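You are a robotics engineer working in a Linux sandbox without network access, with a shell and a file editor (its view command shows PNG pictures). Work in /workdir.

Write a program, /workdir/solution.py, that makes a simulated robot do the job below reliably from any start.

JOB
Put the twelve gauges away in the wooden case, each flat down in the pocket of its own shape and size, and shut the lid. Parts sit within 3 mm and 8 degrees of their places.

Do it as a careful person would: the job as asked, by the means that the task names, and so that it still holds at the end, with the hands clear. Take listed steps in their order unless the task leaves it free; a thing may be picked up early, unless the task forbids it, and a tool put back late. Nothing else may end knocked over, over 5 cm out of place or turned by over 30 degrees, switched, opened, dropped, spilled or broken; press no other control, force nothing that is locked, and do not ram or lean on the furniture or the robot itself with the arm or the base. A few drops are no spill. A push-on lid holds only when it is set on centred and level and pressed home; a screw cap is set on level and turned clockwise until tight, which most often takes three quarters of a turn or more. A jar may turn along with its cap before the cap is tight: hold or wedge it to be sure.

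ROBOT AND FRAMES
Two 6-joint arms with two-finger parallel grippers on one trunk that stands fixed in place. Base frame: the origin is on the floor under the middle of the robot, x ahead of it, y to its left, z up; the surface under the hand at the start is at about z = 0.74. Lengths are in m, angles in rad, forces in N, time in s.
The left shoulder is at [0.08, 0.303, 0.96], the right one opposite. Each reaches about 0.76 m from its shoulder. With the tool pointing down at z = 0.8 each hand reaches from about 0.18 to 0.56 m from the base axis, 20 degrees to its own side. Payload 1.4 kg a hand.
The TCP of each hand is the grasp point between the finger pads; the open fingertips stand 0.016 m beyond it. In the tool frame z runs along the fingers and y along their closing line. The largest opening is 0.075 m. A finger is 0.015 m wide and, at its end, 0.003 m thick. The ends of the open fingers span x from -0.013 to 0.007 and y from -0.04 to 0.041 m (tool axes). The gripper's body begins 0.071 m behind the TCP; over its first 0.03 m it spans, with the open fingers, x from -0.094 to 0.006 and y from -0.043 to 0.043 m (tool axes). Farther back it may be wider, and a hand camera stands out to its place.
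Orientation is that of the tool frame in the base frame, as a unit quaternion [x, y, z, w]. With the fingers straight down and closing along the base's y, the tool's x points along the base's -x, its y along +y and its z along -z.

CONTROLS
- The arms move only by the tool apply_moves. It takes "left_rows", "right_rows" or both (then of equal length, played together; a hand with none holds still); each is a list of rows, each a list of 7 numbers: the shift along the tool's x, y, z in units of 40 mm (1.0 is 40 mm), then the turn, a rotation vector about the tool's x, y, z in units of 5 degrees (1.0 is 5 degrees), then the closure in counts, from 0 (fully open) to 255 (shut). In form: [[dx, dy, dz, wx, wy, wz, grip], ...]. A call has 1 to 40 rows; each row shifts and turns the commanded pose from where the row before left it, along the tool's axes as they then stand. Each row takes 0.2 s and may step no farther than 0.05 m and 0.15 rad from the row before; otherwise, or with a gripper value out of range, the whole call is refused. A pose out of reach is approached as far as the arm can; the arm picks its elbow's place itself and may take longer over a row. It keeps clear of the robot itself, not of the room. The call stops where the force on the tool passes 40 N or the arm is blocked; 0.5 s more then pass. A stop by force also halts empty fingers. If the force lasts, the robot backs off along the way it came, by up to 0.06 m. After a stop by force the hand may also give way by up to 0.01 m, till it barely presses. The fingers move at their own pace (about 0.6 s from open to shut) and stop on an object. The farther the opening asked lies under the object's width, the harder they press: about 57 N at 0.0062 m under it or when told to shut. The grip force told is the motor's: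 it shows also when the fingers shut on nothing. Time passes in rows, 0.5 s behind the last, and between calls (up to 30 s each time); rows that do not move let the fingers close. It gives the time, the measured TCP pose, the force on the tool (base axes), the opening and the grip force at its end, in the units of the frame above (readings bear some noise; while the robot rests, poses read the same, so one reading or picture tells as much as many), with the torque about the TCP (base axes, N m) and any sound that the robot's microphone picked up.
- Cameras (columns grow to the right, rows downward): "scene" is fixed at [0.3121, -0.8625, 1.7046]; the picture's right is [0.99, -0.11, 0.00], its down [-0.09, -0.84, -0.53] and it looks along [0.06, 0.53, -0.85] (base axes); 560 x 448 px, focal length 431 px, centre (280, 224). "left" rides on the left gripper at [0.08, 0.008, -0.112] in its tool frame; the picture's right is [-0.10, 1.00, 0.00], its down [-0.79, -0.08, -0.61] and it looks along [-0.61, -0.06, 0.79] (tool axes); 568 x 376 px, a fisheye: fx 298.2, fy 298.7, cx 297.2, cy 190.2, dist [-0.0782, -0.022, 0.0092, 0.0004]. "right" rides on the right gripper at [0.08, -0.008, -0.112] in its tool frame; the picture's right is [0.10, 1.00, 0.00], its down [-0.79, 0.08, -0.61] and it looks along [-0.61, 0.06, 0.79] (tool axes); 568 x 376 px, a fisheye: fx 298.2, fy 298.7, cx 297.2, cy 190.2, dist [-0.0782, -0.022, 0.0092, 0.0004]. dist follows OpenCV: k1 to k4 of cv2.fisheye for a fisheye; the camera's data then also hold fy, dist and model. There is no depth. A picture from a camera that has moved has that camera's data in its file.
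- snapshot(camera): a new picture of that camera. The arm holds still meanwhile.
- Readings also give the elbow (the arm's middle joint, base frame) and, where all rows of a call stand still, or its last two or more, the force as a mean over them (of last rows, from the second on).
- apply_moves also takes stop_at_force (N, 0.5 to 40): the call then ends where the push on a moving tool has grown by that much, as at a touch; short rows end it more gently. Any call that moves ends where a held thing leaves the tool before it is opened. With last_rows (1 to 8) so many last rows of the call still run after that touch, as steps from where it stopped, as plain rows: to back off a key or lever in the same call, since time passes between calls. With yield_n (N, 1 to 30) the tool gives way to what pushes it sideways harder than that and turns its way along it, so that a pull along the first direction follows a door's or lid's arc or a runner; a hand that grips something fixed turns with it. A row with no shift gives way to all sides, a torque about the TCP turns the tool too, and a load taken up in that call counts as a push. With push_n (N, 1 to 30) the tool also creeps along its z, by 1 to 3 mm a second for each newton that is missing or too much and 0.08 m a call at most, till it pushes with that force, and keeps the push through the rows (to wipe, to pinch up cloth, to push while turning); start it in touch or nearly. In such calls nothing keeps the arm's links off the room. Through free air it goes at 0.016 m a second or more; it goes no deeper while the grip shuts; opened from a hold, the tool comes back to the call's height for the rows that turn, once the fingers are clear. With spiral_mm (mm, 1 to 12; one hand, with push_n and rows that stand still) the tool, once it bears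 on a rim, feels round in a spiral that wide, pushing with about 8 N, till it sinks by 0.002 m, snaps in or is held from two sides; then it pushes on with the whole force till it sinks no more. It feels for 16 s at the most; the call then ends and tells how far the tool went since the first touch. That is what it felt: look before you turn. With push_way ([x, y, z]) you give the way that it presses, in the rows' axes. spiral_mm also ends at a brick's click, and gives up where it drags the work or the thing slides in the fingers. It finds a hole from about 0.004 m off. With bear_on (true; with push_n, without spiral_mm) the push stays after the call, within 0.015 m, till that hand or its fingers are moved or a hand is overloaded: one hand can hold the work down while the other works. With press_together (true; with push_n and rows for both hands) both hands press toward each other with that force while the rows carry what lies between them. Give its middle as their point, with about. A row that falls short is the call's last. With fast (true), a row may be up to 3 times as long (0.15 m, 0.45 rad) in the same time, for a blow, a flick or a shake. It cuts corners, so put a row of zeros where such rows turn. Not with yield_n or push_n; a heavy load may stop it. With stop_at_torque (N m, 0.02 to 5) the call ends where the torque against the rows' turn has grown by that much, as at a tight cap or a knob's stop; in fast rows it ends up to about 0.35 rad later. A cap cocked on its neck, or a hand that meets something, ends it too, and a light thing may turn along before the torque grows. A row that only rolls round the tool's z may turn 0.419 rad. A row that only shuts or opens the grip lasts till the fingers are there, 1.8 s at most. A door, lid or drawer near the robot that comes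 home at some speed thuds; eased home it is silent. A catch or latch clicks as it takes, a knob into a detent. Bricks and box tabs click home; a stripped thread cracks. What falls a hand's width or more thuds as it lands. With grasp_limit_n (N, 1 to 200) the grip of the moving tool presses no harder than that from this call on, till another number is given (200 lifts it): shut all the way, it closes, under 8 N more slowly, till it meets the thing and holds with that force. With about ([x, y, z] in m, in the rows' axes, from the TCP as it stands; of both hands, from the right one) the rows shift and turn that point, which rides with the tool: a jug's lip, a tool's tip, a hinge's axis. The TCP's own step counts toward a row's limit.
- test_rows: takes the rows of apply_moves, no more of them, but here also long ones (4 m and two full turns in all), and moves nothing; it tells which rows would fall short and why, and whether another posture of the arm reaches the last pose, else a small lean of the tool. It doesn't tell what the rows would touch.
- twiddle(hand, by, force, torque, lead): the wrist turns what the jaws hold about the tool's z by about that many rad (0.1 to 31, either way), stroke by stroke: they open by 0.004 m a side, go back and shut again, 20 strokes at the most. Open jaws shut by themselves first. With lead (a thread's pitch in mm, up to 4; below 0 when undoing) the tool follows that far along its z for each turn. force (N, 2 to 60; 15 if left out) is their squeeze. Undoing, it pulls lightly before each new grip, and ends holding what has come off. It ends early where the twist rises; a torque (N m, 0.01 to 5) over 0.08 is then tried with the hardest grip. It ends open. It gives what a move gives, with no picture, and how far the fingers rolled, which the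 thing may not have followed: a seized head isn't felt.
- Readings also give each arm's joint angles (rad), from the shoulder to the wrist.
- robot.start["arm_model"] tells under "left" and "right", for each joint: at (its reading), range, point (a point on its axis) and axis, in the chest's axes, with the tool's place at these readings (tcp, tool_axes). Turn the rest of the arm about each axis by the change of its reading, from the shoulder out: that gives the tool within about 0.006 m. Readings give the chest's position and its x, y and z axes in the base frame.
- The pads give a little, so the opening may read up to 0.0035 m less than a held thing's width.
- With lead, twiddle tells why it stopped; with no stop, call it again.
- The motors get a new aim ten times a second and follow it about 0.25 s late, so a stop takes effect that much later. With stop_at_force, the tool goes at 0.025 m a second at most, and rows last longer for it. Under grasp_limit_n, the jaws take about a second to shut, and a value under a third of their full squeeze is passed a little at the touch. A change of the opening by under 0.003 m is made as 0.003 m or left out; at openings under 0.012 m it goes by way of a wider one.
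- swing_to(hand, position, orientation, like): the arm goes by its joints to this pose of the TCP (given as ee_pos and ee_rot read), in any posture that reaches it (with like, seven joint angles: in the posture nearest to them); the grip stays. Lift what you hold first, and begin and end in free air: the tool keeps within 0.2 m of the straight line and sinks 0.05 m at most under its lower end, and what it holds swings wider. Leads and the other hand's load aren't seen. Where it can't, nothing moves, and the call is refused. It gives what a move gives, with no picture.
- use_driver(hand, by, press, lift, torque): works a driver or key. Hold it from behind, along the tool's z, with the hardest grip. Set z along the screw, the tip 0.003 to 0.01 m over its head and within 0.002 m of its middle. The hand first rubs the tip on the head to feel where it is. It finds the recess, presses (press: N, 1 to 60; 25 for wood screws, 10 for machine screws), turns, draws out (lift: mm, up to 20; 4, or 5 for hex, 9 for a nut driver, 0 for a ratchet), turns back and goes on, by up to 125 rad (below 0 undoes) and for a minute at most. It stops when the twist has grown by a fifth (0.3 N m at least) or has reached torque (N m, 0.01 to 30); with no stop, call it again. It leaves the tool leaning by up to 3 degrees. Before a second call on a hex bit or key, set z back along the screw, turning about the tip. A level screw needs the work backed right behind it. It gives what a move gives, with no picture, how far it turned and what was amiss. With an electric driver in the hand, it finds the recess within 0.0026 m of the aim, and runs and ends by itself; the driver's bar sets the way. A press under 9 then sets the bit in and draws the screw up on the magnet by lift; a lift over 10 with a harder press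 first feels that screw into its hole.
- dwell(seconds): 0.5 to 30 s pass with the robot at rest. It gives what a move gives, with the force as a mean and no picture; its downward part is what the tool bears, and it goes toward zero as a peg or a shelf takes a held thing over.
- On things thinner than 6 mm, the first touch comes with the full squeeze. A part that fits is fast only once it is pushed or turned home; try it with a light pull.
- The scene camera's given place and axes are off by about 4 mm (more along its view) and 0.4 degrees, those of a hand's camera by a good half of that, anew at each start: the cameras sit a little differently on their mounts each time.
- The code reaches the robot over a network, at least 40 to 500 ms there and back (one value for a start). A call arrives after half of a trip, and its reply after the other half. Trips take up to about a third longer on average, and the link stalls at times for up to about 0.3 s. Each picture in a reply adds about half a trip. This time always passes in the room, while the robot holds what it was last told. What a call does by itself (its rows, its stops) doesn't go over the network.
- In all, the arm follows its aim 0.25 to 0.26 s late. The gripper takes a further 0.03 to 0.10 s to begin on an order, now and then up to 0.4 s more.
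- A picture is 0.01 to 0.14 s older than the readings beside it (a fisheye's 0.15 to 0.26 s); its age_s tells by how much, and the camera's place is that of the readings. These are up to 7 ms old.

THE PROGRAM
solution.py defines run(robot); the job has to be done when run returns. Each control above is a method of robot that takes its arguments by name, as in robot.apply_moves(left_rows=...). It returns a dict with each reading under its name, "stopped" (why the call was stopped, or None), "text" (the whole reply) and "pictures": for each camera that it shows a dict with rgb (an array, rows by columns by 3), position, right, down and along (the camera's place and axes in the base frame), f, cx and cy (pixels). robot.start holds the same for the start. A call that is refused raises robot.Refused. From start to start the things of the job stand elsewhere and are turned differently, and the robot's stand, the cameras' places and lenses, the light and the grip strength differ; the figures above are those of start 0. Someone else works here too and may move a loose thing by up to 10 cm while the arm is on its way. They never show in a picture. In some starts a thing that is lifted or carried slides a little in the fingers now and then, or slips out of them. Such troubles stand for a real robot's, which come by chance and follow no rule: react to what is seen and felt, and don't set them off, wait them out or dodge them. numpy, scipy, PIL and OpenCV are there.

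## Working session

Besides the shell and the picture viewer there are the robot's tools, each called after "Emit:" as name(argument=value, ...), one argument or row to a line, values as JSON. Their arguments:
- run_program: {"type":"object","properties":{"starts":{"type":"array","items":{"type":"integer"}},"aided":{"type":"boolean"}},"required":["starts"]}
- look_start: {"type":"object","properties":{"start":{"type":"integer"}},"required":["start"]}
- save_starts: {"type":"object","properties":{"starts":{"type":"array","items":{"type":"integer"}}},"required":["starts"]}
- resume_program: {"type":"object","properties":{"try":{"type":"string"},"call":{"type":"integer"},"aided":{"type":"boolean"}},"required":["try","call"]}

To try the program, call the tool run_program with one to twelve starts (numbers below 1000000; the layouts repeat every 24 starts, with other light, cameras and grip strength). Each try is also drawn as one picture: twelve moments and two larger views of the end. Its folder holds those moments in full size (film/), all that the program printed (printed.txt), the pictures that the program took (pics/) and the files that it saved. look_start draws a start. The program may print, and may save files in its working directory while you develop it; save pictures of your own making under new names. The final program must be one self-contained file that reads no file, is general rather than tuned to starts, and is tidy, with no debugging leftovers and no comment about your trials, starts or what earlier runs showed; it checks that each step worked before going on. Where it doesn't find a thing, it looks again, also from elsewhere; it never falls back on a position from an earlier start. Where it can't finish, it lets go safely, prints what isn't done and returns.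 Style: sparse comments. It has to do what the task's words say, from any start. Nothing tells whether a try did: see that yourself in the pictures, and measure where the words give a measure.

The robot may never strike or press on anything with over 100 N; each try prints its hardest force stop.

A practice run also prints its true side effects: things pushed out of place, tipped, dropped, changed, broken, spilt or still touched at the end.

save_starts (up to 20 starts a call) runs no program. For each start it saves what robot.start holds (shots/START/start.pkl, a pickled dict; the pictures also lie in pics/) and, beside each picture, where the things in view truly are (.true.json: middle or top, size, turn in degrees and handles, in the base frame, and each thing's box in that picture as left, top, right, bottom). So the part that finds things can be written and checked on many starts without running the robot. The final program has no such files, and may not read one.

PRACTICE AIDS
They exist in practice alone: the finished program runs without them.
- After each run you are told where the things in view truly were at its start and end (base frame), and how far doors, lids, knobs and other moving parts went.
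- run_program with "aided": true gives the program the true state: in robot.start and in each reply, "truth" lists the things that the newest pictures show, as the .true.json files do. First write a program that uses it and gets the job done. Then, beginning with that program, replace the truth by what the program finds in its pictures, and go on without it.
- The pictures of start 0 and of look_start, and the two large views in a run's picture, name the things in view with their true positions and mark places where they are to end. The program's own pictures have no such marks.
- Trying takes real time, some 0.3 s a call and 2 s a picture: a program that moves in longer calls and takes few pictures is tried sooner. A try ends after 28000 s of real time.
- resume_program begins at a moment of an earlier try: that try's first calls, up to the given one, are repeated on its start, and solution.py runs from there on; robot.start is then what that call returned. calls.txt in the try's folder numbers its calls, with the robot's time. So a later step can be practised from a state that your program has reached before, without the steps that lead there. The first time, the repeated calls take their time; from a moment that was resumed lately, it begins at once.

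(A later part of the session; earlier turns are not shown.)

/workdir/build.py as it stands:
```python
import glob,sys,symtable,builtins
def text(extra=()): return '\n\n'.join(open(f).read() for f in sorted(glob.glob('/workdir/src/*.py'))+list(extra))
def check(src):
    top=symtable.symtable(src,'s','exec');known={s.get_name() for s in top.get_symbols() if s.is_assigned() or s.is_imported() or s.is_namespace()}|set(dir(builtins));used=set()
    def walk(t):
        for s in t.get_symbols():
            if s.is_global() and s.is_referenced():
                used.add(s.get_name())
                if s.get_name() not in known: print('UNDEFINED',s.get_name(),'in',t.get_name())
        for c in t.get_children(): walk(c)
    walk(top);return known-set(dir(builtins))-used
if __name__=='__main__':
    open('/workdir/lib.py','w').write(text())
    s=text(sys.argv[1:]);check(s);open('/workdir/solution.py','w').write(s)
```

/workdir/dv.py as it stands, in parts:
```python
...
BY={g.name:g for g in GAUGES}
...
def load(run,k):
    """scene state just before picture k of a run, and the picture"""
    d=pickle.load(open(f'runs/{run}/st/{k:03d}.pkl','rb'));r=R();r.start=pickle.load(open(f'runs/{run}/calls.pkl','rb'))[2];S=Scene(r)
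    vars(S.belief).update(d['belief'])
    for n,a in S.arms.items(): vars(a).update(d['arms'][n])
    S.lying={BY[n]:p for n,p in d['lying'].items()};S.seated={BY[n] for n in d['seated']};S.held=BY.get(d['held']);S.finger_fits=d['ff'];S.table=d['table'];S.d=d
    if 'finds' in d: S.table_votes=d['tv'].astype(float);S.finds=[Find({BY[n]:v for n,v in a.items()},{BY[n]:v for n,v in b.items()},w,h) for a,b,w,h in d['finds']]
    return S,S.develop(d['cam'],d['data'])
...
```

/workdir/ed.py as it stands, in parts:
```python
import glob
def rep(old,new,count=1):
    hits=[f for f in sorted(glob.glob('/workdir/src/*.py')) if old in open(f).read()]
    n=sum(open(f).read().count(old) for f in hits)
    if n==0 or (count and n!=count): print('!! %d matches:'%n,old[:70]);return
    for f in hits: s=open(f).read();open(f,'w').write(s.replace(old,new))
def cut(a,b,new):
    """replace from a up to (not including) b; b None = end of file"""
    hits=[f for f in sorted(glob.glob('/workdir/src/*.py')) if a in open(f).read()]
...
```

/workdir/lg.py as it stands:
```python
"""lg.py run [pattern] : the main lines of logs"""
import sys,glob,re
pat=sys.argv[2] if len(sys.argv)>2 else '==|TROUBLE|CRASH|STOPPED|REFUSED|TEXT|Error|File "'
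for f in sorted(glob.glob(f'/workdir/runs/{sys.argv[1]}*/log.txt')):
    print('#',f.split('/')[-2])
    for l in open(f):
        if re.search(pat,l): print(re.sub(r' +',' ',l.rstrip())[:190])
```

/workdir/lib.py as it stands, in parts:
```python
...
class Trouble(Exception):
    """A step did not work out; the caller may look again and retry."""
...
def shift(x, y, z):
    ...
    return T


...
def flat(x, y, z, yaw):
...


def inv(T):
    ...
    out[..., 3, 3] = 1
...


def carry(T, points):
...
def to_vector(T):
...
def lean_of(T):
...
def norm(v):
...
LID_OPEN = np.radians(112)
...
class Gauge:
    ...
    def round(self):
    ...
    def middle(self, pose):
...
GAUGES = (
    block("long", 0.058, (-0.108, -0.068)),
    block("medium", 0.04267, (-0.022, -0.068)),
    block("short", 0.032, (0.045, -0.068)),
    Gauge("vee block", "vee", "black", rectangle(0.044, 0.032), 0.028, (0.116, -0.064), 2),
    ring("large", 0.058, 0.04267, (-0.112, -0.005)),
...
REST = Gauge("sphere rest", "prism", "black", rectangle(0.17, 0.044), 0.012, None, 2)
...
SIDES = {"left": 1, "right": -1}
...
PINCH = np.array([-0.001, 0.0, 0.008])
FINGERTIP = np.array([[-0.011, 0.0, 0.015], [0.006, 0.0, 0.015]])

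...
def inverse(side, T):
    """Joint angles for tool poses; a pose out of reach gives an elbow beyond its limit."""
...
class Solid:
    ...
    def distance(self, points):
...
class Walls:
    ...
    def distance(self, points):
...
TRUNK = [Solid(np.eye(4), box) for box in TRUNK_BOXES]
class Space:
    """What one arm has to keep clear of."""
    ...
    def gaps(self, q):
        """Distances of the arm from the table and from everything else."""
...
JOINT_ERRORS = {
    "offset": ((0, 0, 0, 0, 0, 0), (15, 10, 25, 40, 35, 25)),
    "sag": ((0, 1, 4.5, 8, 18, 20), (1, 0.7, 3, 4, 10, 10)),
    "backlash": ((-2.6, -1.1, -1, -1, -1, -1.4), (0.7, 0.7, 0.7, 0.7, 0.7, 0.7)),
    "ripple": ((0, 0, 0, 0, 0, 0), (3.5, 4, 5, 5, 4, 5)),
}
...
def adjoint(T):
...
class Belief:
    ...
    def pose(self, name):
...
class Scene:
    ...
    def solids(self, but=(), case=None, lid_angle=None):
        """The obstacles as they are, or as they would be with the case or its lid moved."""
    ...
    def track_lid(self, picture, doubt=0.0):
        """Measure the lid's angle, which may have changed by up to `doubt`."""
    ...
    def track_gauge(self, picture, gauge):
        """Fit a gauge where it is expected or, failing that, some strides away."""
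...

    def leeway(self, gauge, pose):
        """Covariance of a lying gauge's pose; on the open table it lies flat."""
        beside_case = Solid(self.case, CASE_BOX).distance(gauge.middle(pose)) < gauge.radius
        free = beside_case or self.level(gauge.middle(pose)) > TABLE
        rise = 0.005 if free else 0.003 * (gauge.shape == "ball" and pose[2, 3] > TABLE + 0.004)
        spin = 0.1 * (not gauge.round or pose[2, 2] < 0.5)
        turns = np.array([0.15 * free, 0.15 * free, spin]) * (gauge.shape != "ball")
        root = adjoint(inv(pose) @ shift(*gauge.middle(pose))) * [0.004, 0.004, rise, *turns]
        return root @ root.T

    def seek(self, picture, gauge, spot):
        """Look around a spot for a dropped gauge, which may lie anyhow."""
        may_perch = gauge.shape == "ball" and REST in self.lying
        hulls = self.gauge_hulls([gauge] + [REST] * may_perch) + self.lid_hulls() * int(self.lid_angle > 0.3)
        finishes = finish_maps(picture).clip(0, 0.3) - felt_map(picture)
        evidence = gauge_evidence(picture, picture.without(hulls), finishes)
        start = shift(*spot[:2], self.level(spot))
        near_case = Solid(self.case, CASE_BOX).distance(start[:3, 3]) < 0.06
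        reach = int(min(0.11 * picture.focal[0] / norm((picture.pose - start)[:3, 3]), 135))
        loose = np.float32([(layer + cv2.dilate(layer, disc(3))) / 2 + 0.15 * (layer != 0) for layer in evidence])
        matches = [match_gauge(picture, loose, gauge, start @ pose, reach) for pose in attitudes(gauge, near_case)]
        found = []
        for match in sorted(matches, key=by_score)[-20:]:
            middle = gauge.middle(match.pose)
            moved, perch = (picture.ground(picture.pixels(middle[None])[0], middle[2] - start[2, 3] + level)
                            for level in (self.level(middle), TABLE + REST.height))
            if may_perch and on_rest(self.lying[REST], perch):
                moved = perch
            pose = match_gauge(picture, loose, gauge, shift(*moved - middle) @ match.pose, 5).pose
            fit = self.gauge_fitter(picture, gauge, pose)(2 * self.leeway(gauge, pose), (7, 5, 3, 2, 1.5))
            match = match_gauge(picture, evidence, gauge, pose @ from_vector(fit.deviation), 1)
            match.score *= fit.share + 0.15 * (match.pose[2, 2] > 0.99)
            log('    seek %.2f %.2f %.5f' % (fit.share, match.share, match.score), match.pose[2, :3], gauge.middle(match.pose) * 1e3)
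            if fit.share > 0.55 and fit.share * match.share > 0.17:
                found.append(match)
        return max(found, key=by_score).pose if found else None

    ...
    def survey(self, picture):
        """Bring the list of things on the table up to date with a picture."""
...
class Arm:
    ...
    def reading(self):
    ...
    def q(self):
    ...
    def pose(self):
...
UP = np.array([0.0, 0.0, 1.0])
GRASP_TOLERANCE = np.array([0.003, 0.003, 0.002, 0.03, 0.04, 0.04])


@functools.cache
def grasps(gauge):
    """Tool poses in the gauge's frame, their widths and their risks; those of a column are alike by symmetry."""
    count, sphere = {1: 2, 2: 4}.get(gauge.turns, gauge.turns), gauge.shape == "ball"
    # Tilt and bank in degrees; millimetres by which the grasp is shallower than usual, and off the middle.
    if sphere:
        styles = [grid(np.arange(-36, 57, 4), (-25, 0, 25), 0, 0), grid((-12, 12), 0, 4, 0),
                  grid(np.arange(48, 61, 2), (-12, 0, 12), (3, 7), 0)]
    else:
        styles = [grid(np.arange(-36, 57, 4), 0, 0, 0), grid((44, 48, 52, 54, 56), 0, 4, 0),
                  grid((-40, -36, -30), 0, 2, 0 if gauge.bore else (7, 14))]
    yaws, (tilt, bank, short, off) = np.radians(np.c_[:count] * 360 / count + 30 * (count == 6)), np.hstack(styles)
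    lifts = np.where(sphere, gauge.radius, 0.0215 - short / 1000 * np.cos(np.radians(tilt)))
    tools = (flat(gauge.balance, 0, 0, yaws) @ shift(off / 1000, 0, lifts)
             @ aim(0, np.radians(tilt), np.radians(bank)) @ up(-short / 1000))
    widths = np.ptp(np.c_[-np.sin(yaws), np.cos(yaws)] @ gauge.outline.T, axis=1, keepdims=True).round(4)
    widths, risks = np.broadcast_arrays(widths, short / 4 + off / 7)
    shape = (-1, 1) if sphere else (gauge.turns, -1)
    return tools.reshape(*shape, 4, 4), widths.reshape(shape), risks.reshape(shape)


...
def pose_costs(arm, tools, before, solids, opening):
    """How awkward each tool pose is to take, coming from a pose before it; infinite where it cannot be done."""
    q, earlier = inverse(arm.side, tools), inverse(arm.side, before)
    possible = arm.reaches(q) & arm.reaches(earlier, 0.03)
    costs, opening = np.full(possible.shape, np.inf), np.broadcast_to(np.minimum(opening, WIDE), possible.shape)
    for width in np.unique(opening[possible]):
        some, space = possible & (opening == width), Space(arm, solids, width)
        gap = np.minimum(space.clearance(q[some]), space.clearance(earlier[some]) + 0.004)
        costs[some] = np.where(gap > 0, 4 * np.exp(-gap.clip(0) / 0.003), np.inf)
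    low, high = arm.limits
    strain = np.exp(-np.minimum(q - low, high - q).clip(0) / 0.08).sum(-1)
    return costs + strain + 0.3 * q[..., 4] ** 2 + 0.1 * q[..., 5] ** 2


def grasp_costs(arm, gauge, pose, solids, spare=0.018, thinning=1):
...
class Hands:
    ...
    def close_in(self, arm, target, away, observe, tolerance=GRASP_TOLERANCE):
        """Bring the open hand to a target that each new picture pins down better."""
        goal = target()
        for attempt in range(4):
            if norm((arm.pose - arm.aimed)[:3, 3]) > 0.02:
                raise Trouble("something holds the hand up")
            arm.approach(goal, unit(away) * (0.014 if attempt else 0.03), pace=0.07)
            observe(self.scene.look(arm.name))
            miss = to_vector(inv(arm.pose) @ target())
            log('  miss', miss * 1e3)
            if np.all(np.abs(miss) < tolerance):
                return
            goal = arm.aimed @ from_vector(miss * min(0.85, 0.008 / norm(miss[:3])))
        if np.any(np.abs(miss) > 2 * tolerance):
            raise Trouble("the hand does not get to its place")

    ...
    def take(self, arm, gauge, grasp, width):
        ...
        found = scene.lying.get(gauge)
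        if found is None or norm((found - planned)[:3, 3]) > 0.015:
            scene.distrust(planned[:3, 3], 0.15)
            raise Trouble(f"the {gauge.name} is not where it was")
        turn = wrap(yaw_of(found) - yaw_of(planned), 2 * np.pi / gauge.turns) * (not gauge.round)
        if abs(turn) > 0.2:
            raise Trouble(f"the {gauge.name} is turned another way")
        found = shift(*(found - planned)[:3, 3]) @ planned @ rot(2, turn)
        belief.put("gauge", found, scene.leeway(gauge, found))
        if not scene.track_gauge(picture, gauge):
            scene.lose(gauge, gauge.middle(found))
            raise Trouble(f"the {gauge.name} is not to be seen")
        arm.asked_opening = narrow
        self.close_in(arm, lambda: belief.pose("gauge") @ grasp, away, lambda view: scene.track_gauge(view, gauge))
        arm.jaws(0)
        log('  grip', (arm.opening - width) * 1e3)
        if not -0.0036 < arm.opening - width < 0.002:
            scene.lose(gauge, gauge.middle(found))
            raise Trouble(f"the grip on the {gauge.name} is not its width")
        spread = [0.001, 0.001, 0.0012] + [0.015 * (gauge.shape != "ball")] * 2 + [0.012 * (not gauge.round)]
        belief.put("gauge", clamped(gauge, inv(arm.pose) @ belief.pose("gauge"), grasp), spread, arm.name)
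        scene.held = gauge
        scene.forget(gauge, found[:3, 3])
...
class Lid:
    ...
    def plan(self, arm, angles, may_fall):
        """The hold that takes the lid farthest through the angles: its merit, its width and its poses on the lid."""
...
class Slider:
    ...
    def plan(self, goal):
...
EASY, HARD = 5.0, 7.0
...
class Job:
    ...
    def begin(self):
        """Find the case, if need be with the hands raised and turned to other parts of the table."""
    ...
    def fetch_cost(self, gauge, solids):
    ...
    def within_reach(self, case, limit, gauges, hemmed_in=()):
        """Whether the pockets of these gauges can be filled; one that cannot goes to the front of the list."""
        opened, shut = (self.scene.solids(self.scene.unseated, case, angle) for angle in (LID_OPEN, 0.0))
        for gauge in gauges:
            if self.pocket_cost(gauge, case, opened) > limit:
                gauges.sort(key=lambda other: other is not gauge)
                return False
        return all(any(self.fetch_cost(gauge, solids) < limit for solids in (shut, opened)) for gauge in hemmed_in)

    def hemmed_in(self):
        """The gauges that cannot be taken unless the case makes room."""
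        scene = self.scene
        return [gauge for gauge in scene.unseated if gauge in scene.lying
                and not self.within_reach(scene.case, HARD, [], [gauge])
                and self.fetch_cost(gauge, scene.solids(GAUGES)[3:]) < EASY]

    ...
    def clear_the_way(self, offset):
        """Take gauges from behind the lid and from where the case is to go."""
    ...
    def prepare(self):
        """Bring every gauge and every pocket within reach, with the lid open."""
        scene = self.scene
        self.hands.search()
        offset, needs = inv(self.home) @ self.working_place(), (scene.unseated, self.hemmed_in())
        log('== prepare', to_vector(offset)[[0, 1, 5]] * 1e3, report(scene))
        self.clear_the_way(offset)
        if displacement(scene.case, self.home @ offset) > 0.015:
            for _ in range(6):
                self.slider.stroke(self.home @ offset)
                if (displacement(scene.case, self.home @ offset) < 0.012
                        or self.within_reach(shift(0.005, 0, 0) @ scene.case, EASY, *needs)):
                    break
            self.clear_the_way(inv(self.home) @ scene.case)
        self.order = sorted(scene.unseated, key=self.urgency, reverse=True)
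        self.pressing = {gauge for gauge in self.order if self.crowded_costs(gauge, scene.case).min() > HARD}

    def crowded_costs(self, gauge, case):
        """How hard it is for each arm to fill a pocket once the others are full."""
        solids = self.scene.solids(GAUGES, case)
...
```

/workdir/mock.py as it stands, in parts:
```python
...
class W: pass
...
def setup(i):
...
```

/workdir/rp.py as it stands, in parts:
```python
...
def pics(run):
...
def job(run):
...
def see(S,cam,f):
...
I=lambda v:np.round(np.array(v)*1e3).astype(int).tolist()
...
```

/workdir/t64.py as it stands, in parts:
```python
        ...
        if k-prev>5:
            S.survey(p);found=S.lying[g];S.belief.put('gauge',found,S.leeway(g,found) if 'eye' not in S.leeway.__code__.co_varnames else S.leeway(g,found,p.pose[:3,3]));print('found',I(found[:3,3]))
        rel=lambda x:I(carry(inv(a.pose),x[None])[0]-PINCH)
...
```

View /workdir/v/m.png

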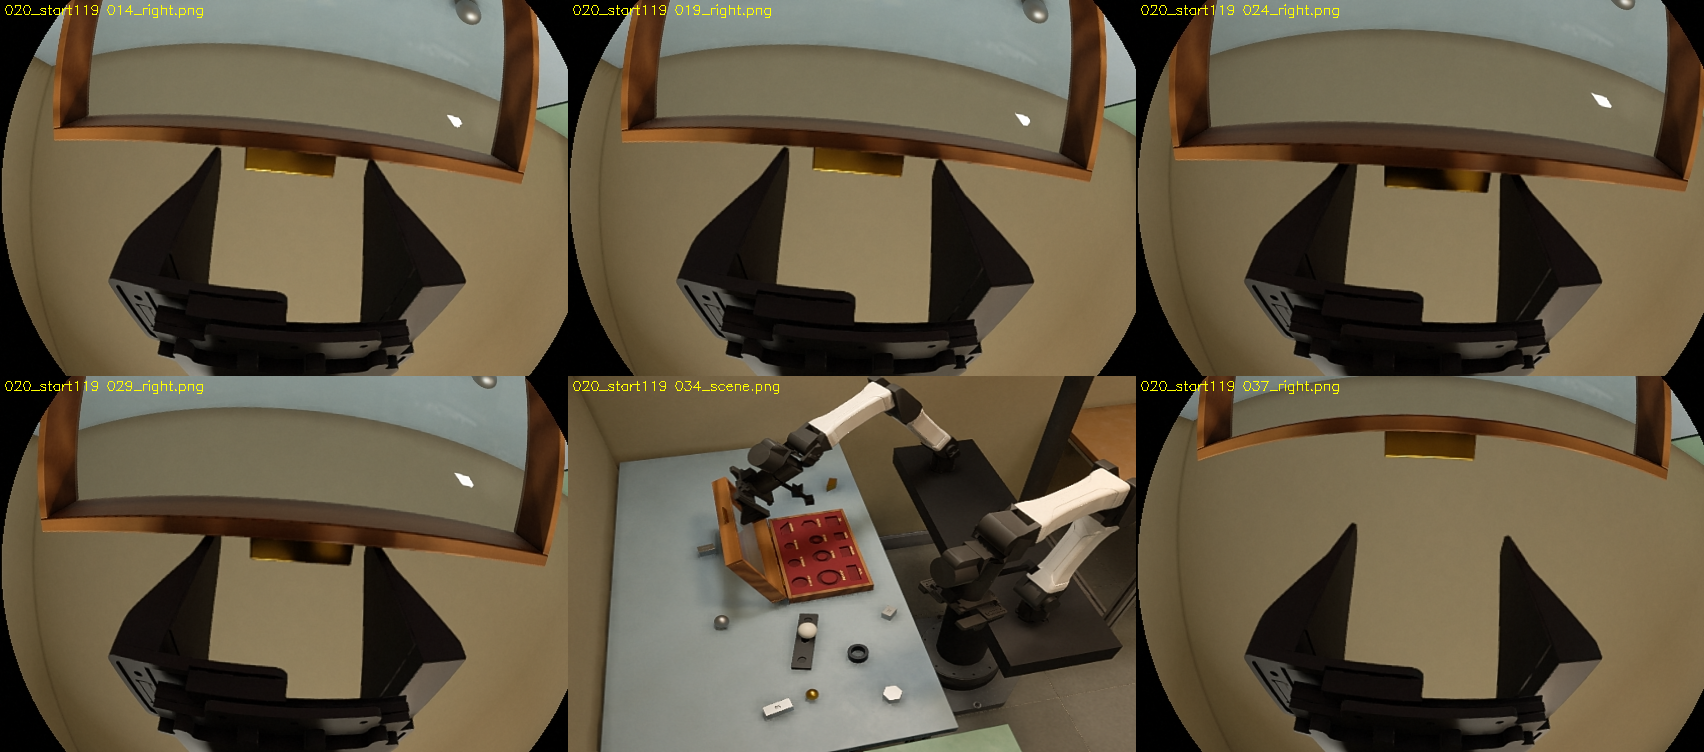

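```bash
cd /workdir && sed -n 1,110p src/d_vision.py; cat > t66.py <<'EOF'
from rp import *
def state(run):
    J=job(run);S=J.scene;d=pickle.load(open(f'v/{run}.pkl','rb'));vars(S.belief).update(d['belief']);S.lying={BY[n]:p for n,p in d['lying'].items()};S.table=d['table'];return J,S
def table(J,g,side,sol,n=12):
    a=J.scene.arms[side];c=grasp_costs(a,g,J.scene.lying[g],sol);T,w,r=grasps(g)
    for i in np.argsort(c.ravel())[:n]:
        i=np.unravel_index(i,c.shape)
        if c[i]==np.inf: break
        P=J.scene.lying[g]@T[i];q=inverse(a.side,P)
        print('  %.1f risk %.2f lean %.0f'%(c[i],r[i],np.degrees(lean_of(P))),P[:3,2].round(2).tolist(),'w',w[i],'q',q.round(2).tolist(),'gaps',I(np.ravel(Space(a,sol,w[i]+.018).gaps(q[None]))))
if __name__=='__main__':
    J,S=state('020_start110');g=BY['vee block'];table(J,g,'right',S.solids(GAUGES))
    g=BY['short gauge block'];print();table(J,g,'left',S.solids(GAUGES),4);table(J,g,'right',S.solids(GAUGES),4)
    J,S=state('020_start111');g=BY['medium master sphere'];print();table(J,g,'left',S.solids(GAUGES))
    J,S=state('020_start119');g=BY['medium gauge block'];print();table(J,g,'right',S.solids(GAUGES,lid_angle=0.));print();table(J,g,'right',[])
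EOF
python3 t66.py
```

```text
# ---------------------------------------------------------------- pictures

TABLE_COLOUR = np.array([160, 172, 180], np.float32)
# z, back edge and thickness of a finger at its sections
FINGER = ((0.015, -0.004, 0.003), (-0.011, -0.023, 0.0075), (-0.048, -0.049, 0.023), (-0.064, -0.058, 0.0255))


def hand_hulls(side, opening):
    half = opening / 2
    sections = [corners((back, half, z), (0.006, half + thick, z)) for z, back, thick in FINGER]
    finger = [np.vstack(pair) for pair in zip(sections, sections[1:])]
    rack = corners((-0.03, half - 0.033, -0.074), (0.006, half + 0.025, -0.064)) * [1, side, 1]
    body = corners((-0.04, -0.043, -0.11), (-0.001, 0.043, -0.07))
    return finger + [part * [1, -1, 1] for part in finger] + [rack, body]


def camera_pose(data):
    T = shift(*data["position"])
    T[:3, :3] = Rotation.from_matrix(np.array([data["right"], data["down"], data["along"]]).T).as_matrix()
    return T


def sample(image, pixels):
    table = pixels.reshape(len(pixels), -1, 2).astype(np.float32)
    return cv2.remap(image, table, None, cv2.INTER_LINEAR).reshape(pixels.shape[:-1] + image.shape[2:])


def disc(radius):
    return cv2.getStructuringElement(cv2.MORPH_ELLIPSE, (2 * radius + 1, 2 * radius + 1))


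def is_felt(c):
    return (c[..., 0] > 2.1 * c[..., 1] + 3) & (c[..., 1] - c[..., 2] < 0.1 * c[..., 0] + 2)


def is_table(c):
    r, g, b = np.moveaxis(c / TABLE_COLOUR, -1, 0)
    return (b > 0.87 * r) & (b > 0.92 * g) & (r + b > 1.83 * g) & (g > 0.4)


class Picture:
    def __init__(self, camera, data):
        self.camera = camera
        self.rgb = data["rgb"].astype(np.float32)
        self.focal = np.array([data["f"], data.get("fy", data["f"])])
        self.centre = np.array([data["cx"], data["cy"]]) - 0.5
        self.dist = data.get("dist")
        self.pose = camera_pose(data)
        rows, columns = np.indices(self.rgb.shape[:2])
        self.clear = np.zeros(rows.shape, np.uint8)
        self.clear[2:-2, 2:-2] = 1
        if self.dist is not None:
            self.clear[np.hypot(columns - self.centre[0], rows - self.centre[1]) > 0.955 * data["f"]] = 0

    def edges(self):
        return edge_maps(self)

    def bend(self, angle):
        if self.dist is None:
            return np.tan(np.minimum(angle, 1.3))
        return angle * np.polyval([*self.dist[::-1], 1], np.minimum(angle, 1.4) ** 2)

    def project(self, points):
        across = norm(points[..., :2]) + 1e-12
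        scale = self.bend(np.arctan2(across, points[..., 2])) / across
        return points[..., :2] * scale[..., None] * self.focal + self.centre

    def pixels(self, points):
        return self.project(carry(inv(self.pose), points))

    def ground(self, pixels, height):
        """Where the rays through pixels meet a level plane."""
        across = (pixels - self.centre) / self.focal
        angles = np.linspace(0, 1.3, 400)
        angle = np.interp(norm(across), self.bend(angles), angles)[..., None]
        rays = np.concatenate([unit(across) * np.sin(angle), np.cos(angle)], -1) @ self.pose[:3, :3].T
        return self.pose[:3, 3] + rays * (height - self.pose[2, 3]) / np.minimum(rays[..., 2:], -1e-3)

    def balance(self):
        """Take out cast and exposure, going by the pale table top ahead of the robot."""
        pixels = self.pixels(np.stack(grid(np.arange(0.22, 0.8, 0.01), np.arange(-0.55, 0.5, 0.01), TABLE), -1))[None]
        colours = sample(cv2.blur(self.rgb, (5, 5)), pixels)[sample(self.clear, pixels) > 0]
        colours = colours[(colours[:, 2] > 0.7 * colours[:, 0]) & (colours[:, 2] > 60)]
        if len(colours) > 100:
            self.rgb *= TABLE_COLOUR / np.median(colours[colours[:, 2] >= np.median(colours[:, 2])], 0)

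    def without(self, hulls, margin=3):
        """Mask of the clear pixels outside the given convex bodies."""
        hidden = np.zeros_like(self.clear)
        for hull in hulls:
            local = carry(inv(self.pose), hull)
            local = local[local[:, 2] > -0.3 * norm(local)]
            if len(local) > 2:
                cv2.fillConvexPoly(hidden, cv2.convexHull(self.project(local).round().astype(np.int32)), 1)
        return self.clear & (1 - cv2.dilate(hidden, disc(margin)))


# ---------------------------------------------------------------- edge models
# A row holds a piece's middle, half its span, the colour step from its left to its right (zero: any) and a weight.

ANY, TO_LIGHT, TO_FELT = np.array([[0, 0, 0], [0.4, 0.4, 0.4], [1, -0.7, 0]])
TO_WOOD, TO_TABLE, TO_FRAME = np.array([[-0.3, 1, 0], [-0.3, 0, 1], [0.6, -0.4, -0.8]])


def pieces(starts, ends, length, step=ANY, weights=1.0):
    counts = np.maximum(np.round(norm(ends - starts) / length), 1).astype(int) * (np.asarray(weights) > 0)
    which = np.repeat(np.arange(len(starts)), counts)
    span = (ends - starts)[which] / counts[which, None]
    place = np.arange(len(which)) - (np.cumsum(counts) - counts)[which] + 0.5
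  1.6 risk 0.00 lean 0 [0.0, -0.0, -1.0] w 0.032 q [0.2, 0.13, 2.68, 0.33, 0.0, 0.49] gaps [13, 4]
  2.3 risk 0.00 lean 4 [-0.07, 0.02, -1.0] w 0.032 q [0.17, 0.19, 2.62, 0.39, -0.03, 0.46] gaps [14, 2]
  2.6 risk 0.00 lean 4 [0.07, -0.02, -1.0] w 0.032 q [0.23, 0.06, 2.74, 0.28, 0.03, 0.52] gaps [13, 3]

  5.0 risk 2.50 lean 30 [-0.46, -0.18, -0.87] w 0.024 q [-0.23, 0.58, 2.31, 0.69, 0.29, -0.54] gaps [16, 7]
  5.2 risk 2.50 lean 36 [-0.55, -0.22, -0.81] w 0.024 q [-0.2, 0.68, 2.22, 0.78, 0.33, -0.48] gaps [14, 8]
  5.4 risk 2.50 lean 40 [-0.6, -0.24, -0.77] w 0.024 q [-0.18, 0.75, 2.17, 0.84, 0.35, -0.45] gaps [6, 9]

  5.3 risk 1.75 lean 51 [0.76, -0.14, -0.63] w 0.035 q [-0.18, 1.38, 0.67, 0.2, 0.01, -0.27] gaps [8, 4]
  5.3 risk 1.75 lean 51 [0.73, -0.28, -0.63] w 0.035 q [-0.18, 1.38, 0.67, 0.21, 0.14, 0.39] gaps [8, 4]
  5.4 risk 1.75 lean 55 [0.65, -0.5, -0.57] w 0.035 q [-0.12, 1.4, 0.66, 0.19, 0.43, 0.58] gaps [5, 24]
  5.4 risk 1.75 lean 51 [0.77, -0.08, -0.63] w 0.035 q [-0.24, 1.4, 0.63, 0.23, -0.1, 0.19] gaps [8, 4]
  5.4 risk 1.75 lean 53 [0.64, -0.48, -0.6] w 0.035 q [-0.13, 1.43, 0.57, 0.28, 0.4, 0.59] gaps [7, 24]
  5.5 risk 0.75 lean 55 [0.65, -0.5, -0.57] w 0.035 q [-0.12, 1.43, 0.61, 0.21, 0.42, 0.58] gaps [3, 23]
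  5.5 risk 1.75 lean 51 [0.78, 0.06, -0.63] w 0.035 q [-0.23, 1.4, 0.62, 0.25, -0.24, -0.47] gaps [8, 4]
  5.7 risk 1.75 lean 50 [0.74, -0.21, -0.64] w 0.035 q [-0.18, 1.42, 0.57, 0.28, 0.07, 0.06] gaps [13, 5]
  5.8 risk 0.75 lean 51 [0.76, -0.14, -0.63] w 0.035 q [-0.18, 1.41, 0.61, 0.23, 0.01, -0.27] gaps [5, 2]
  5.9 risk 0.75 lean 51 [0.73, -0.28, -0.63] w 0.035 q [-0.19, 1.41, 0.61, 0.24, 0.14, 0.38] gaps [5, 2]
  6.3 risk 0.75 lean 51 [0.77, -0.08, -0.63] w 0.035 q [-0.24, 1.44, 0.56, 0.26, -0.1, 0.19] gaps [5, 2]
  6.4 risk 0.75 lean 51 [0.78, 0.06, -0.63] w 0.035 q [-0.23, 1.44, 0.55, 0.28, -0.24, -0.47] gaps [5, 2]

  6.6 risk 0.00 lean 52 [0.79, 0.07, -0.62] w 0.024 q [0.22, 1.39, 0.66, 0.19, 0.11, 0.09] gaps [11, 1]

  4.2 risk 0.00 lean 52 [0.79, 0.07, -0.62] w 0.024 q [0.22, 1.39, 0.66, 0.19, 0.11, 0.09] gaps [11, 146]
  5.0 risk 1.00 lean 52 [0.79, 0.07, -0.62] w 0.024 q [0.22, 1.36, 0.71, 0.16, 0.11, 0.09] gaps [11, 147]
  5.7 risk 1.00 lean 54 [0.81, 0.07, -0.59] w 0.024 q [0.23, 1.33, 0.81, 0.07, 0.11, 0.08] gaps [5, 147]
```

```bash
cd /workdir && cat > t67.py <<'EOF'
from rp import *
run='020_start119';J=job(run);S=J.scene;hold=None
for k,cam,f in pics(run):
    if k>30: break
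    p=see(S,cam,f)
    if cam=='scene':
        S.survey(p);angles=np.linspace(LID_OPEN,0,int(LID_OPEN/.09)+2);m,arm,w,holds=J.lid.plan(S.arms['right'],angles,False);hold=holds[0];print(m,w,len(holds),I(carry(hold,PINCH[None])),inverse(-1,S.belief.pose('lid')@hold).round(2).tolist());continue
    a=S.arms[cam];ok=S.track_lid(p,0.03*(k==10));T=S.belief.pose('lid')@hold
    print(k,ok,'%.1f'%np.degrees(S.lid_angle),'miss',I(to_vector(inv(a.pose)@T)),'reading',a.reading.round(2).tolist(),'target',inverse(-1,T).round(2).tolist(),I(a.usual_error))
EOF
python3 t67.py
```

```text
37.42933700776793 0.05 23 [[0, -224, 14]] [0.41, 0.95, 0.68, 0.63, 0.3, 0.24]
10 True 113.5 miss [-20, -9, 49, 10, -15, 6] reading [0.46, 0.79, 0.89, 0.67, 0.33, 0.28] target [0.42, 1.09, 0.4, 0.79, 0.3, 0.25] [6, -34, 35, -77, -6, -8]
14 True 113.4 miss [-5, 3, 15, -1, -18, 18] reading [0.41, 1.0, 0.54, 0.8, 0.31, 0.24] target [0.42, 1.1, 0.37, 0.8, 0.3, 0.25] [8, -29, 32, -74, -5, -6]
19 True 113.5 miss [-4, 2, 13, -2, -23, 8] reading [0.41, 1.04, 0.45, 0.85, 0.3, 0.25] target [0.42, 1.15, 0.28, 0.85, 0.3, 0.25] [8, -27, 29, -72, -5, -5]
24 True 113.5 miss [3, 5, -12, -8, 43, -22] reading [0.39, 1.11, 0.4, 0.75, 0.31, 0.25] target [0.42, 1.17, 0.24, 0.87, 0.3, 0.25] [11, -24, 25, -68, -4, -2]
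29 True 113.5 miss [3, 4, -8, -7, 31, -14] reading [0.39, 1.12, 0.37, 0.78, 0.31, 0.24] target [0.42, 1.17, 0.24, 0.87, 0.3, 0.25] [11, -23, 24, -67, -4, -1]
```

```bash
cd /workdir && cat > e16.py <<'EOF'
from ed import *
# sight past the beam
rep("""FINGERTIP = np.array(""","""LENS = np.array([0.08, 0.0, -0.112])
FINGERTIP = np.array(""")
rep("""    return costs + strain + 0.3 * q[..., 4] ** 2 + 0.1 * q[..., 5] ** 2
""","""    sight = np.linspace(carry(tools, PINCH[None]), carry(before, LENS[None]), 12)[..., 0, :]
    hidden = np.clip(1 - TRUNK[0].distance(sight).min(0) / 0.01, 0, 1)
    return costs + strain + 5 * hidden + 0.3 * q[..., 4] ** 2 + 0.1 * q[..., 5] ** 2
""")
# spheres
rep("(-12, 0, 12), (3, 7), 0)]","(-12, 0, 12), (2, 5), 0)]")
rep("short / 4 + off / 7","(short / 4) ** 2 + off / 7")
rep("""GRASP_TOLERANCE = np.array([0.003, 0.003, 0.002, 0.03, 0.04, 0.04])
""","""GRASP_TOLERANCE = np.array([0.003, 0.003, 0.002, 0.03, 0.04, 0.04])
SPHERE_TOLERANCE = np.array([0.003, 0.003, 0.0017, 0.1, 0.1, 0.1])
""")
rep("""        self.close_in(arm, lambda: belief.pose("gauge") @ grasp, away, lambda view: scene.track_gauge(view, gauge))
""","""        self.close_in(arm, lambda: belief.pose("gauge") @ grasp, away, lambda view: scene.track_gauge(view, gauge),
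                      SPHERE_TOLERANCE if gauge.shape == "ball" else GRASP_TOLERANCE)
""")
rep("""        for attempt in range(4):
            if norm((arm.pose - arm.aimed)""","""        for attempt in range(6):
            if norm((arm.pose - arm.aimed)""")
rep("""    def leeway(self, gauge, pose):
        \"\"\"Covariance of a lying gauge's pose; on the open table it lies flat.\"\"\"""","""    def leeway(self, gauge, pose, picture):
        \"\"\"Covariance of a lying gauge's pose: on the open table it lies flat, and a low view tells its range poorly.\"\"\"""")
rep("""        root = adjoint(inv(pose) @ shift(*gauge.middle(pose))) * [0.004, 0.004, rise, *turns]
""","""        sight = picture.pose[:3, 3] - gauge.middle(pose)
        ranging = np.r_[0.003 * sight[:2] / max(sight[2], 0.04), np.zeros(4)]
        root = adjoint(inv(pose) @ shift(*gauge.middle(pose))) @ np.c_[np.diag([0.004, 0.004, rise, *turns]), ranging]
""")
rep("self.leeway(gauge, pose)","self.leeway(gauge, pose, picture)")
rep("scene.leeway(gauge, found)","scene.leeway(gauge, found, picture)")
# hemmed-in gauges
rep("""        return all(any(self.fetch_cost(gauge, solids) < limit for solids in (shut, opened)) for gauge in hemmed_in)
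""","""        return all(min(self.fetch_cost(gauge, solids) for solids in (shut, opened))
                   < limit + max(self.fetch_cost(gauge, shut[3:]) - 3.5, 0) for gauge in hemmed_in)
""")
rep("and self.fetch_cost(gauge, scene.solids(GAUGES)[3:]) < EASY]","and self.fetch_cost(gauge, scene.solids(GAUGES)[3:]) < np.inf]")
rep("""            self.clear_the_way(inv(self.home) @ scene.case)
        self.order = sorted(scene.unseated, key=self.urgency, reverse=True)
        self.pressing = {gauge for gauge in self.order if self.crowded_costs(gauge, scene.case).min() > HARD}
""","""            self.clear_the_way(inv(self.home) @ scene.case)
        self.order = sorted(scene.unseated, key=self.urgency, reverse=True)
        self.pressing = {gauge for gauge in self.order if self.crowded_costs(gauge, scene.case).min() > HARD}
        if set(self.hemmed_in()) - set(needs[1]):
            raise Trouble("the case has to make more room")
""")
EOF
python3 e16.py; python3 build.py | grep -v "UNDEFINED \(log\|true_offset\|report\|where\)"; sed -i "s/S.leeway(g,found) if 'eye' not in S.leeway.__code__.co_varnames else S.leeway(g,found,p.pose\[:3,3\])/S.leeway(g,found,p)/" t64.py; python3 t64.py 020_start111 'medium master sphere' 211 221 225 229 233 236 555 558 561; python3 t66.py | cut -c1-100; sed -n 30,100p mock.py | cut -c1-260
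```

```text
found [732, 167, 740]
211 tool [711, 164, 812] lean 49 elbow 0.81 before [30, 3, 41] after True [24, 3, 50] free fit [22, 3, 56] 1.00 world [743, 163, 758]
found [738, 163, 740]
221 tool [720, 160, 809] lean 49 elbow 0.64 before [30, 1, 38] after True [26, 2, 43] free fit [25, 2, 48] 1.00 world [745, 161, 758]
225 tool [738, 166, 762] lean 50 elbow 0.33 before [-4, -1, 0] after True [-9, 6, 12] free fit [-10, 6, 13] 0.91 world [760, 161, 758]
229 tool [741, 167, 762] lean 51 elbow 0.45 before [-8, 4, 10] after True [-8, 4, 11] free fit [-8, 4, 12] 0.94 world [760, 161, 758]
233 tool [748, 166, 762] lean 54 elbow 0.47 before [-4, 1, 6] after True [-3, 1, 6] free fit [-3, 0, 5] 0.97 world [760, 161, 758]
236 tool [755, 164, 767] lean 56 elbow 0.41 before [5, -2, 2] after True [5, -2, 3] free fit [5, -2, 3] 0.97 world [760, 161, 758]
found [741, 160, 740]
555 tool [710, 171, 809] lean 51 elbow 0.91 before [20, 1, 49] after True [18, 0, 53] free fit [18, 0, 54] 0.97 world [745, 159, 758]
558 tool [727, 163, 767] lean 50 elbow 0.66 before [-3, -2, 12] after True [-5, -2, 15] free fit [-6, -2, 17] 0.97 world [749, 159, 758]
561 tool [732, 161, 766] lean 51 elbow 0.59 before [-3, 0, 10] after True [-4, -1, 11] free fit [-5, -1, 14] 0.94 world [750, 158, 758]
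  6.6 risk 0.00 lean 0 [0.0, -0.0, -1.0] w 0.032 q [0.2, 0.13, 2.68, 0.33, 0.0, 0.49] gaps [13, 4]
  7.3 risk 0.00 lean 4 [-0.07, 0.02, -1.0] w 0.032 q [0.17, 0.19, 2.62, 0.39, -0.03, 0.46] gaps [14,
  7.6 risk 0.00 lean 4 [0.07, -0.02, -1.0] w 0.032 q [0.23, 0.06, 2.74, 0.28, 0.03, 0.52] gaps [13, 

  4.8 risk 2.25 lean 30 [-0.46, -0.18, -0.87] w 0.024 q [-0.23, 0.58, 2.31, 0.69, 0.29, -0.54] gaps 
  5.0 risk 2.25 lean 36 [-0.55, -0.22, -0.81] w 0.024 q [-0.2, 0.68, 2.22, 0.78, 0.33, -0.48] gaps [
  5.1 risk 2.25 lean 40 [-0.6, -0.24, -0.77] w 0.024 q [-0.18, 0.75, 2.17, 0.84, 0.35, -0.45] gaps [

  5.4 risk 0.25 lean 55 [0.65, -0.5, -0.57] w 0.035 q [-0.12, 1.44, 0.59, 0.22, 0.42, 0.58] gaps [2,
  5.6 risk 1.56 lean 55 [0.65, -0.5, -0.57] w 0.035 q [-0.12, 1.41, 0.64, 0.2, 0.42, 0.58] gaps [4, 
  5.7 risk 1.56 lean 51 [0.76, -0.14, -0.63] w 0.035 q [-0.18, 1.4, 0.64, 0.21, 0.01, -0.27] gaps [6
  5.7 risk 1.56 lean 51 [0.73, -0.28, -0.63] w 0.035 q [-0.18, 1.4, 0.64, 0.22, 0.14, 0.38] gaps [6,
  6.0 risk 1.56 lean 51 [0.77, -0.08, -0.63] w 0.035 q [-0.24, 1.42, 0.6, 0.24, -0.1, 0.19] gaps [6,
  6.0 risk 0.25 lean 51 [0.76, -0.14, -0.63] w 0.035 q [-0.18, 1.42, 0.59, 0.23, 0.01, -0.27] gaps [
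  6.0 risk 0.25 lean 51 [0.73, -0.28, -0.63] w 0.035 q [-0.19, 1.42, 0.59, 0.24, 0.14, 0.38] gaps [4
  6.1 risk 1.56 lean 51 [0.78, 0.06, -0.63] w 0.035 q [-0.23, 1.42, 0.59, 0.27, -0.24, -0.47] gaps [

  6.6 risk 0.00 lean 52 [0.79, 0.07, -0.62] w 0.024 q [0.22, 1.39, 0.66, 0.19, 0.11, 0.09] gaps [11,

  4.2 risk 0.00 lean 52 [0.79, 0.07, -0.62] w 0.024 q [0.22, 1.39, 0.66, 0.19, 0.11, 0.09] gaps [11,
  5.0 risk 1.00 lean 52 [0.79, 0.07, -0.62] w 0.024 q [0.22, 1.36, 0.71, 0.16, 0.11, 0.09] gaps [11,
  5.7 risk 1.00 lean 54 [0.81, 0.07, -0.59] w 0.024 q [0.23, 1.33, 0.81, 0.07, 0.11, 0.08] gaps [5, 
    def snapshot(s,camera): W.t+=.5;W.pics+=1;return s.start
    def dwell(s,seconds): W.t+=.8;return s.r
    def swing_to(s,hand,position,orientation,like):
        s.cmd[hand]=shift(*position);s.cmd[hand][:3,:3]=Rotation.from_quat(orientation).as_matrix();s.q[hand]=inverse(SIDES[hand],s.cmd[hand]);W.t+=1;return s.r
    def apply_moves(s,**kw):
        h='left' if 'left_rows' in kw else 'right';Q=[];S=W.J.scene;arm=S.arms[h];names=[f.name for f in traceback.extract_stack()][3:-2]
        for row in kw[h+'_rows']:
            v=np.array(row[:6])*ROW_UNITS;assert norm(v[:3])<=.05 and norm(v[3:])<=.15
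            s.cmd[h]=s.cmd[h]@from_vector(v);c=inverse(SIDES[h],s.cmd[h]);g=gravity_torque(c);c=c+DROOP*g-S.belief.exerted(h,c)/STIFFNESS;f=FRICTION+LOAD_FRICTION*abs(g)
            s.q[h]=np.clip(s.q[h],c-f,c+f);W.t+=.2
        W.t+=1;T=forward(SIDES[h],s.q[h]);s.r[h+'_ee_pos']=T[:3,3];s.r[h+'_ee_rot']=Rotation.from_matrix(T[:3,:3]).as_quat()
        o=WIDE*(1-row[6]/255)
        if o>0: s.r[h+'_opening']=o
        elif names[-1]=='jaws': s.r[h+'_opening']=float(sys._getframe(3).f_locals.get('width',0))
        elif s.r[h+'_opening']==s.r.get(h+'last'): s.r[h+'_opening']=0.
        if o>0: s.r[h+'last']=o
        return s.r
def snap(self,camera,data=None):
    p=Picture(camera+' camera',data or self.robot.snapshot(camera)['pictures'][camera]);p.pose=self.belief.pose(p.camera);H=[]
    for n,a in self.arms.items(): H+=[carry(a.pose,x) for x in hand_hulls(a.side,a.opening)] if n==camera else [c+r*BALL for c,r in zip(*arm_balls(a.side,a.q,a.opening))]
    p.clear=p.without(H+[s.corners() for s in TRUNK]*(camera=='scene'))
    if camera in SIDES: self.open_view.setdefault(camera,copy.copy(p))
    return p
def find_case(self,pictures):
    c=W.T['gauge case'];self.belief.value['case']=self.belief.value['room']=flat(*c['centre'][:2],RIM,np.radians(c['yaw']));p=pictures[0];p.balance();self.map_table(p,p.without(self.case_hulls()))
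    for p in pictures[1:]: p.balance();self.map_table(p,p.without(self.case_hulls()))
    self.table=cv2.convexHull(cv2.boxPoints(cv2.minAreaRect(self.table.astype(np.float32))))[:,0].astype(float);return True
def survey(self,p):
    m=p.without(self.case_hulls());self.covered=np.maximum(self.covered,view_quality(p,m,FLOOR.reshape(-1,2)).reshape(self.covered.shape))
    for g in list(W.true):
        if view_quality(p,m,W.true[g][None,:2,3])[0]>.3: self.remember(g,W.true.pop(g))
Scene.develop,Scene.find_case,Scene.survey=snap,find_case,survey
for n in 'track_case track_lid track_gauge calibrated sits_in_pocket'.split(): setattr(Scene,n,lambda *a,**k:True)
Hands.seek_pocket=lambda *a:True
def one(i):
    J=setup(i)
    try: J.work()
    except Exception: log('CRASH',traceback.format_exc()[-700:])
    L=open(W.f.name).read()
    return '%2d seated %d lid %.0f off %.0f t %.0f pics %d cpu %.0f moves %d lid %d slide %d troubles %d %s'%(i,len(J.scene.seated),np.degrees(J.scene.lid_angle),displacement(J.scene.case,J.home)*1e3,W.t,W.pics,time.process_time()-W.c0,L.count(' tilt '),L.coun
if __name__=='__main__':
    import multiprocessing as mp
    with mp.get_context('fork').Pool(2,maxtasksperchild=1) as P:
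        for l in P.imap(one,[int(a) for a in sys.argv[1:]] or range(24)): print(l,flush=True)
```

```bash
cd /workdir && cp mock.out mock_old.out; (timeout 570 python3 mock.py 14 15 19 23 21 13 > mock.out 2>&1); cat mock.out; grep -E "^(14|15|19|23|21|13)" mock_old.out
```

```text
14 seated 11 lid 0 off 0 t 989 pics 108 cpu 58 moves 17 lid 4 slide 0 troubles 0 
15 seated 12 lid 0 off 11 t 722 pics 80 cpu 29 moves 14 lid 1 slide 2 troubles 0 
19 seated 12 lid 0 off 0 t 843 pics 88 cpu 47 moves 15 lid 4 slide 0 troubles 0 
23 seated 12 lid 0 off 0 t 776 pics 84 cpu 33 moves 14 lid 3 slide 0 troubles 0 
21 seated 12 lid 0 off 14 t 994 pics 107 cpu 82 moves 17 lid 4 slide 2 troubles 0 
13 seated 12 lid 0 off 0 t 841 pics 96 cpu 42 moves 14 lid 5 slide 0 troubles 0 
13 seated 12 lid 0 off 0 t 906 pics 124 cpu 52 moves 16 lid 3 slide 0 troubles 0 
19 seated 0 lid 0 off 0 t 127 pics 14 cpu 93 moves 2 lid 1 slide 0 troubles 9 CRASH
21 seated 12 lid 0 off 12 t 1163 pics 152 cpu 95 moves 19 lid 3 slide 7 troubles 2 
```

```bash
cd /workdir && python3 lg.py mock_14 | cut -c1-120
```

```text
# mock_14
 85.5 == prepare [0 0 0] cpu 9 -angle gauge
 85.5 == lid right [112 46] 0.04 [90 -197 20]
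 122.1 == lid left [46 0] 0.05 [0 -224 14]
 174.5 == vee block right tilt -16 cost 5.0 [240 0] cpu 17
 212.7 == angle gauge right tilt 8 cost 5.7 [320 100] cpu 19
 252.1 == lid left [0 107] 0.05 [0 -224 14]
 300.5 == large master sphere left tilt 0 cost 3.9 [240 -120] cpu 34
 344.5 == large master sphere right tilt 0 cost 1.3 None cpu 36
 391.0 == long gauge block left tilt -8 cost 9.1 [240 -100] cpu 37
 435.4 == long gauge block right tilt 28 cost 6.2 None cpu 38
 479.9 == large ring gauge right tilt 24 cost 5.6 None cpu 39
 524.8 == medium gauge block right tilt -20 cost 3.4 None cpu 41
 575.1 == medium ring gauge left tilt -4 cost 5.0 [240 -100] cpu 43
 615.1 == medium ring gauge right tilt -16 cost 2.3 None cpu 44
 656.8 == small ring gauge right tilt -12 cost 2.1 None cpu 45
 704.3 == vee block right tilt -12 cost 2.1 None cpu 47
 738.8 == angle gauge right tilt -12 cost 2.2 None cpu 48
 773.3 == hexagon gauge left tilt -8 cost 4.7 [300 40] cpu 48
 811.5 == hexagon gauge right tilt -12 cost 2.1 None cpu 49
 850.6 == small master sphere right tilt 0 cost 3.1 None cpu 51
 887.3 == medium master sphere right tilt 0 cost 1.4 None cpu 53
 928.4 == prepare [0 0 0] cpu 54
 928.4 == prepare [0 0 0] cpu 55
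 928.4 == lid left [107 0] 0.05 [0 -224 14]
```

```bash
cd /workdir && cat > t68.py <<'EOF'
"""Monte Carlo: how often each gauge has no grasp at all"""
import sys;args=sys.argv[1:];sys.argv=sys.argv[:1]
from mock import *
import mock
def lay(i):
    J=setup(i);S=J.scene;T=dict(W.true);J.begin();rg=np.random.default_rng(i);out={};case=S.case
    for n in range(24):
        for h in SIDES: S.belief.value[h,'offset']=rg.normal(0,1.1,6)*JOINT_ERRORS['offset'][1]/1000
        d=shift(*rg.normal(0,0.006,2),0);S.lying={g:d@p for g,p in T.items()};S.belief.value['case']=d@case
        for g in T:
            if g is REST or n>1 and max(out[g][0][0],out[g][1][0])<2.5: continue
            out.setdefault(g,[]).append([min(J.fetch_cost(g,S.solids(GAUGES,lid_angle=a)) for a in (0.,LID_OPEN)),J.fetch_cost(g,S.solids(GAUGES)[3:])])
    return '\n'.join('%d %s %s median %.1f inf with case %d, without %d of 24'%(i,g.name,np.round(T[g][:2,3]*1e3),np.median(np.array(c)[:,0]),*np.isinf(c).sum(0)) for g,c in out.items() if np.isinf(c).any() or np.median(np.array(c)[:,0])>5)
import multiprocessing as mp
with mp.get_context('fork').Pool(2,maxtasksperchild=1) as P:
    for l in P.imap(lay,[int(a) for a in args] or range(24)):
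        if l: print(l,flush=True)
EOF
python3 t68.py
```

```text
14 short gauge block [173. 191.] median 3.3 inf with case 4, without 4 of 24
22 short gauge block [652. -19.] median inf inf with case 24, without 0 of 24
23 medium gauge block [ 737. -168.] median 5.9 inf with case 2, without 0 of 24
```

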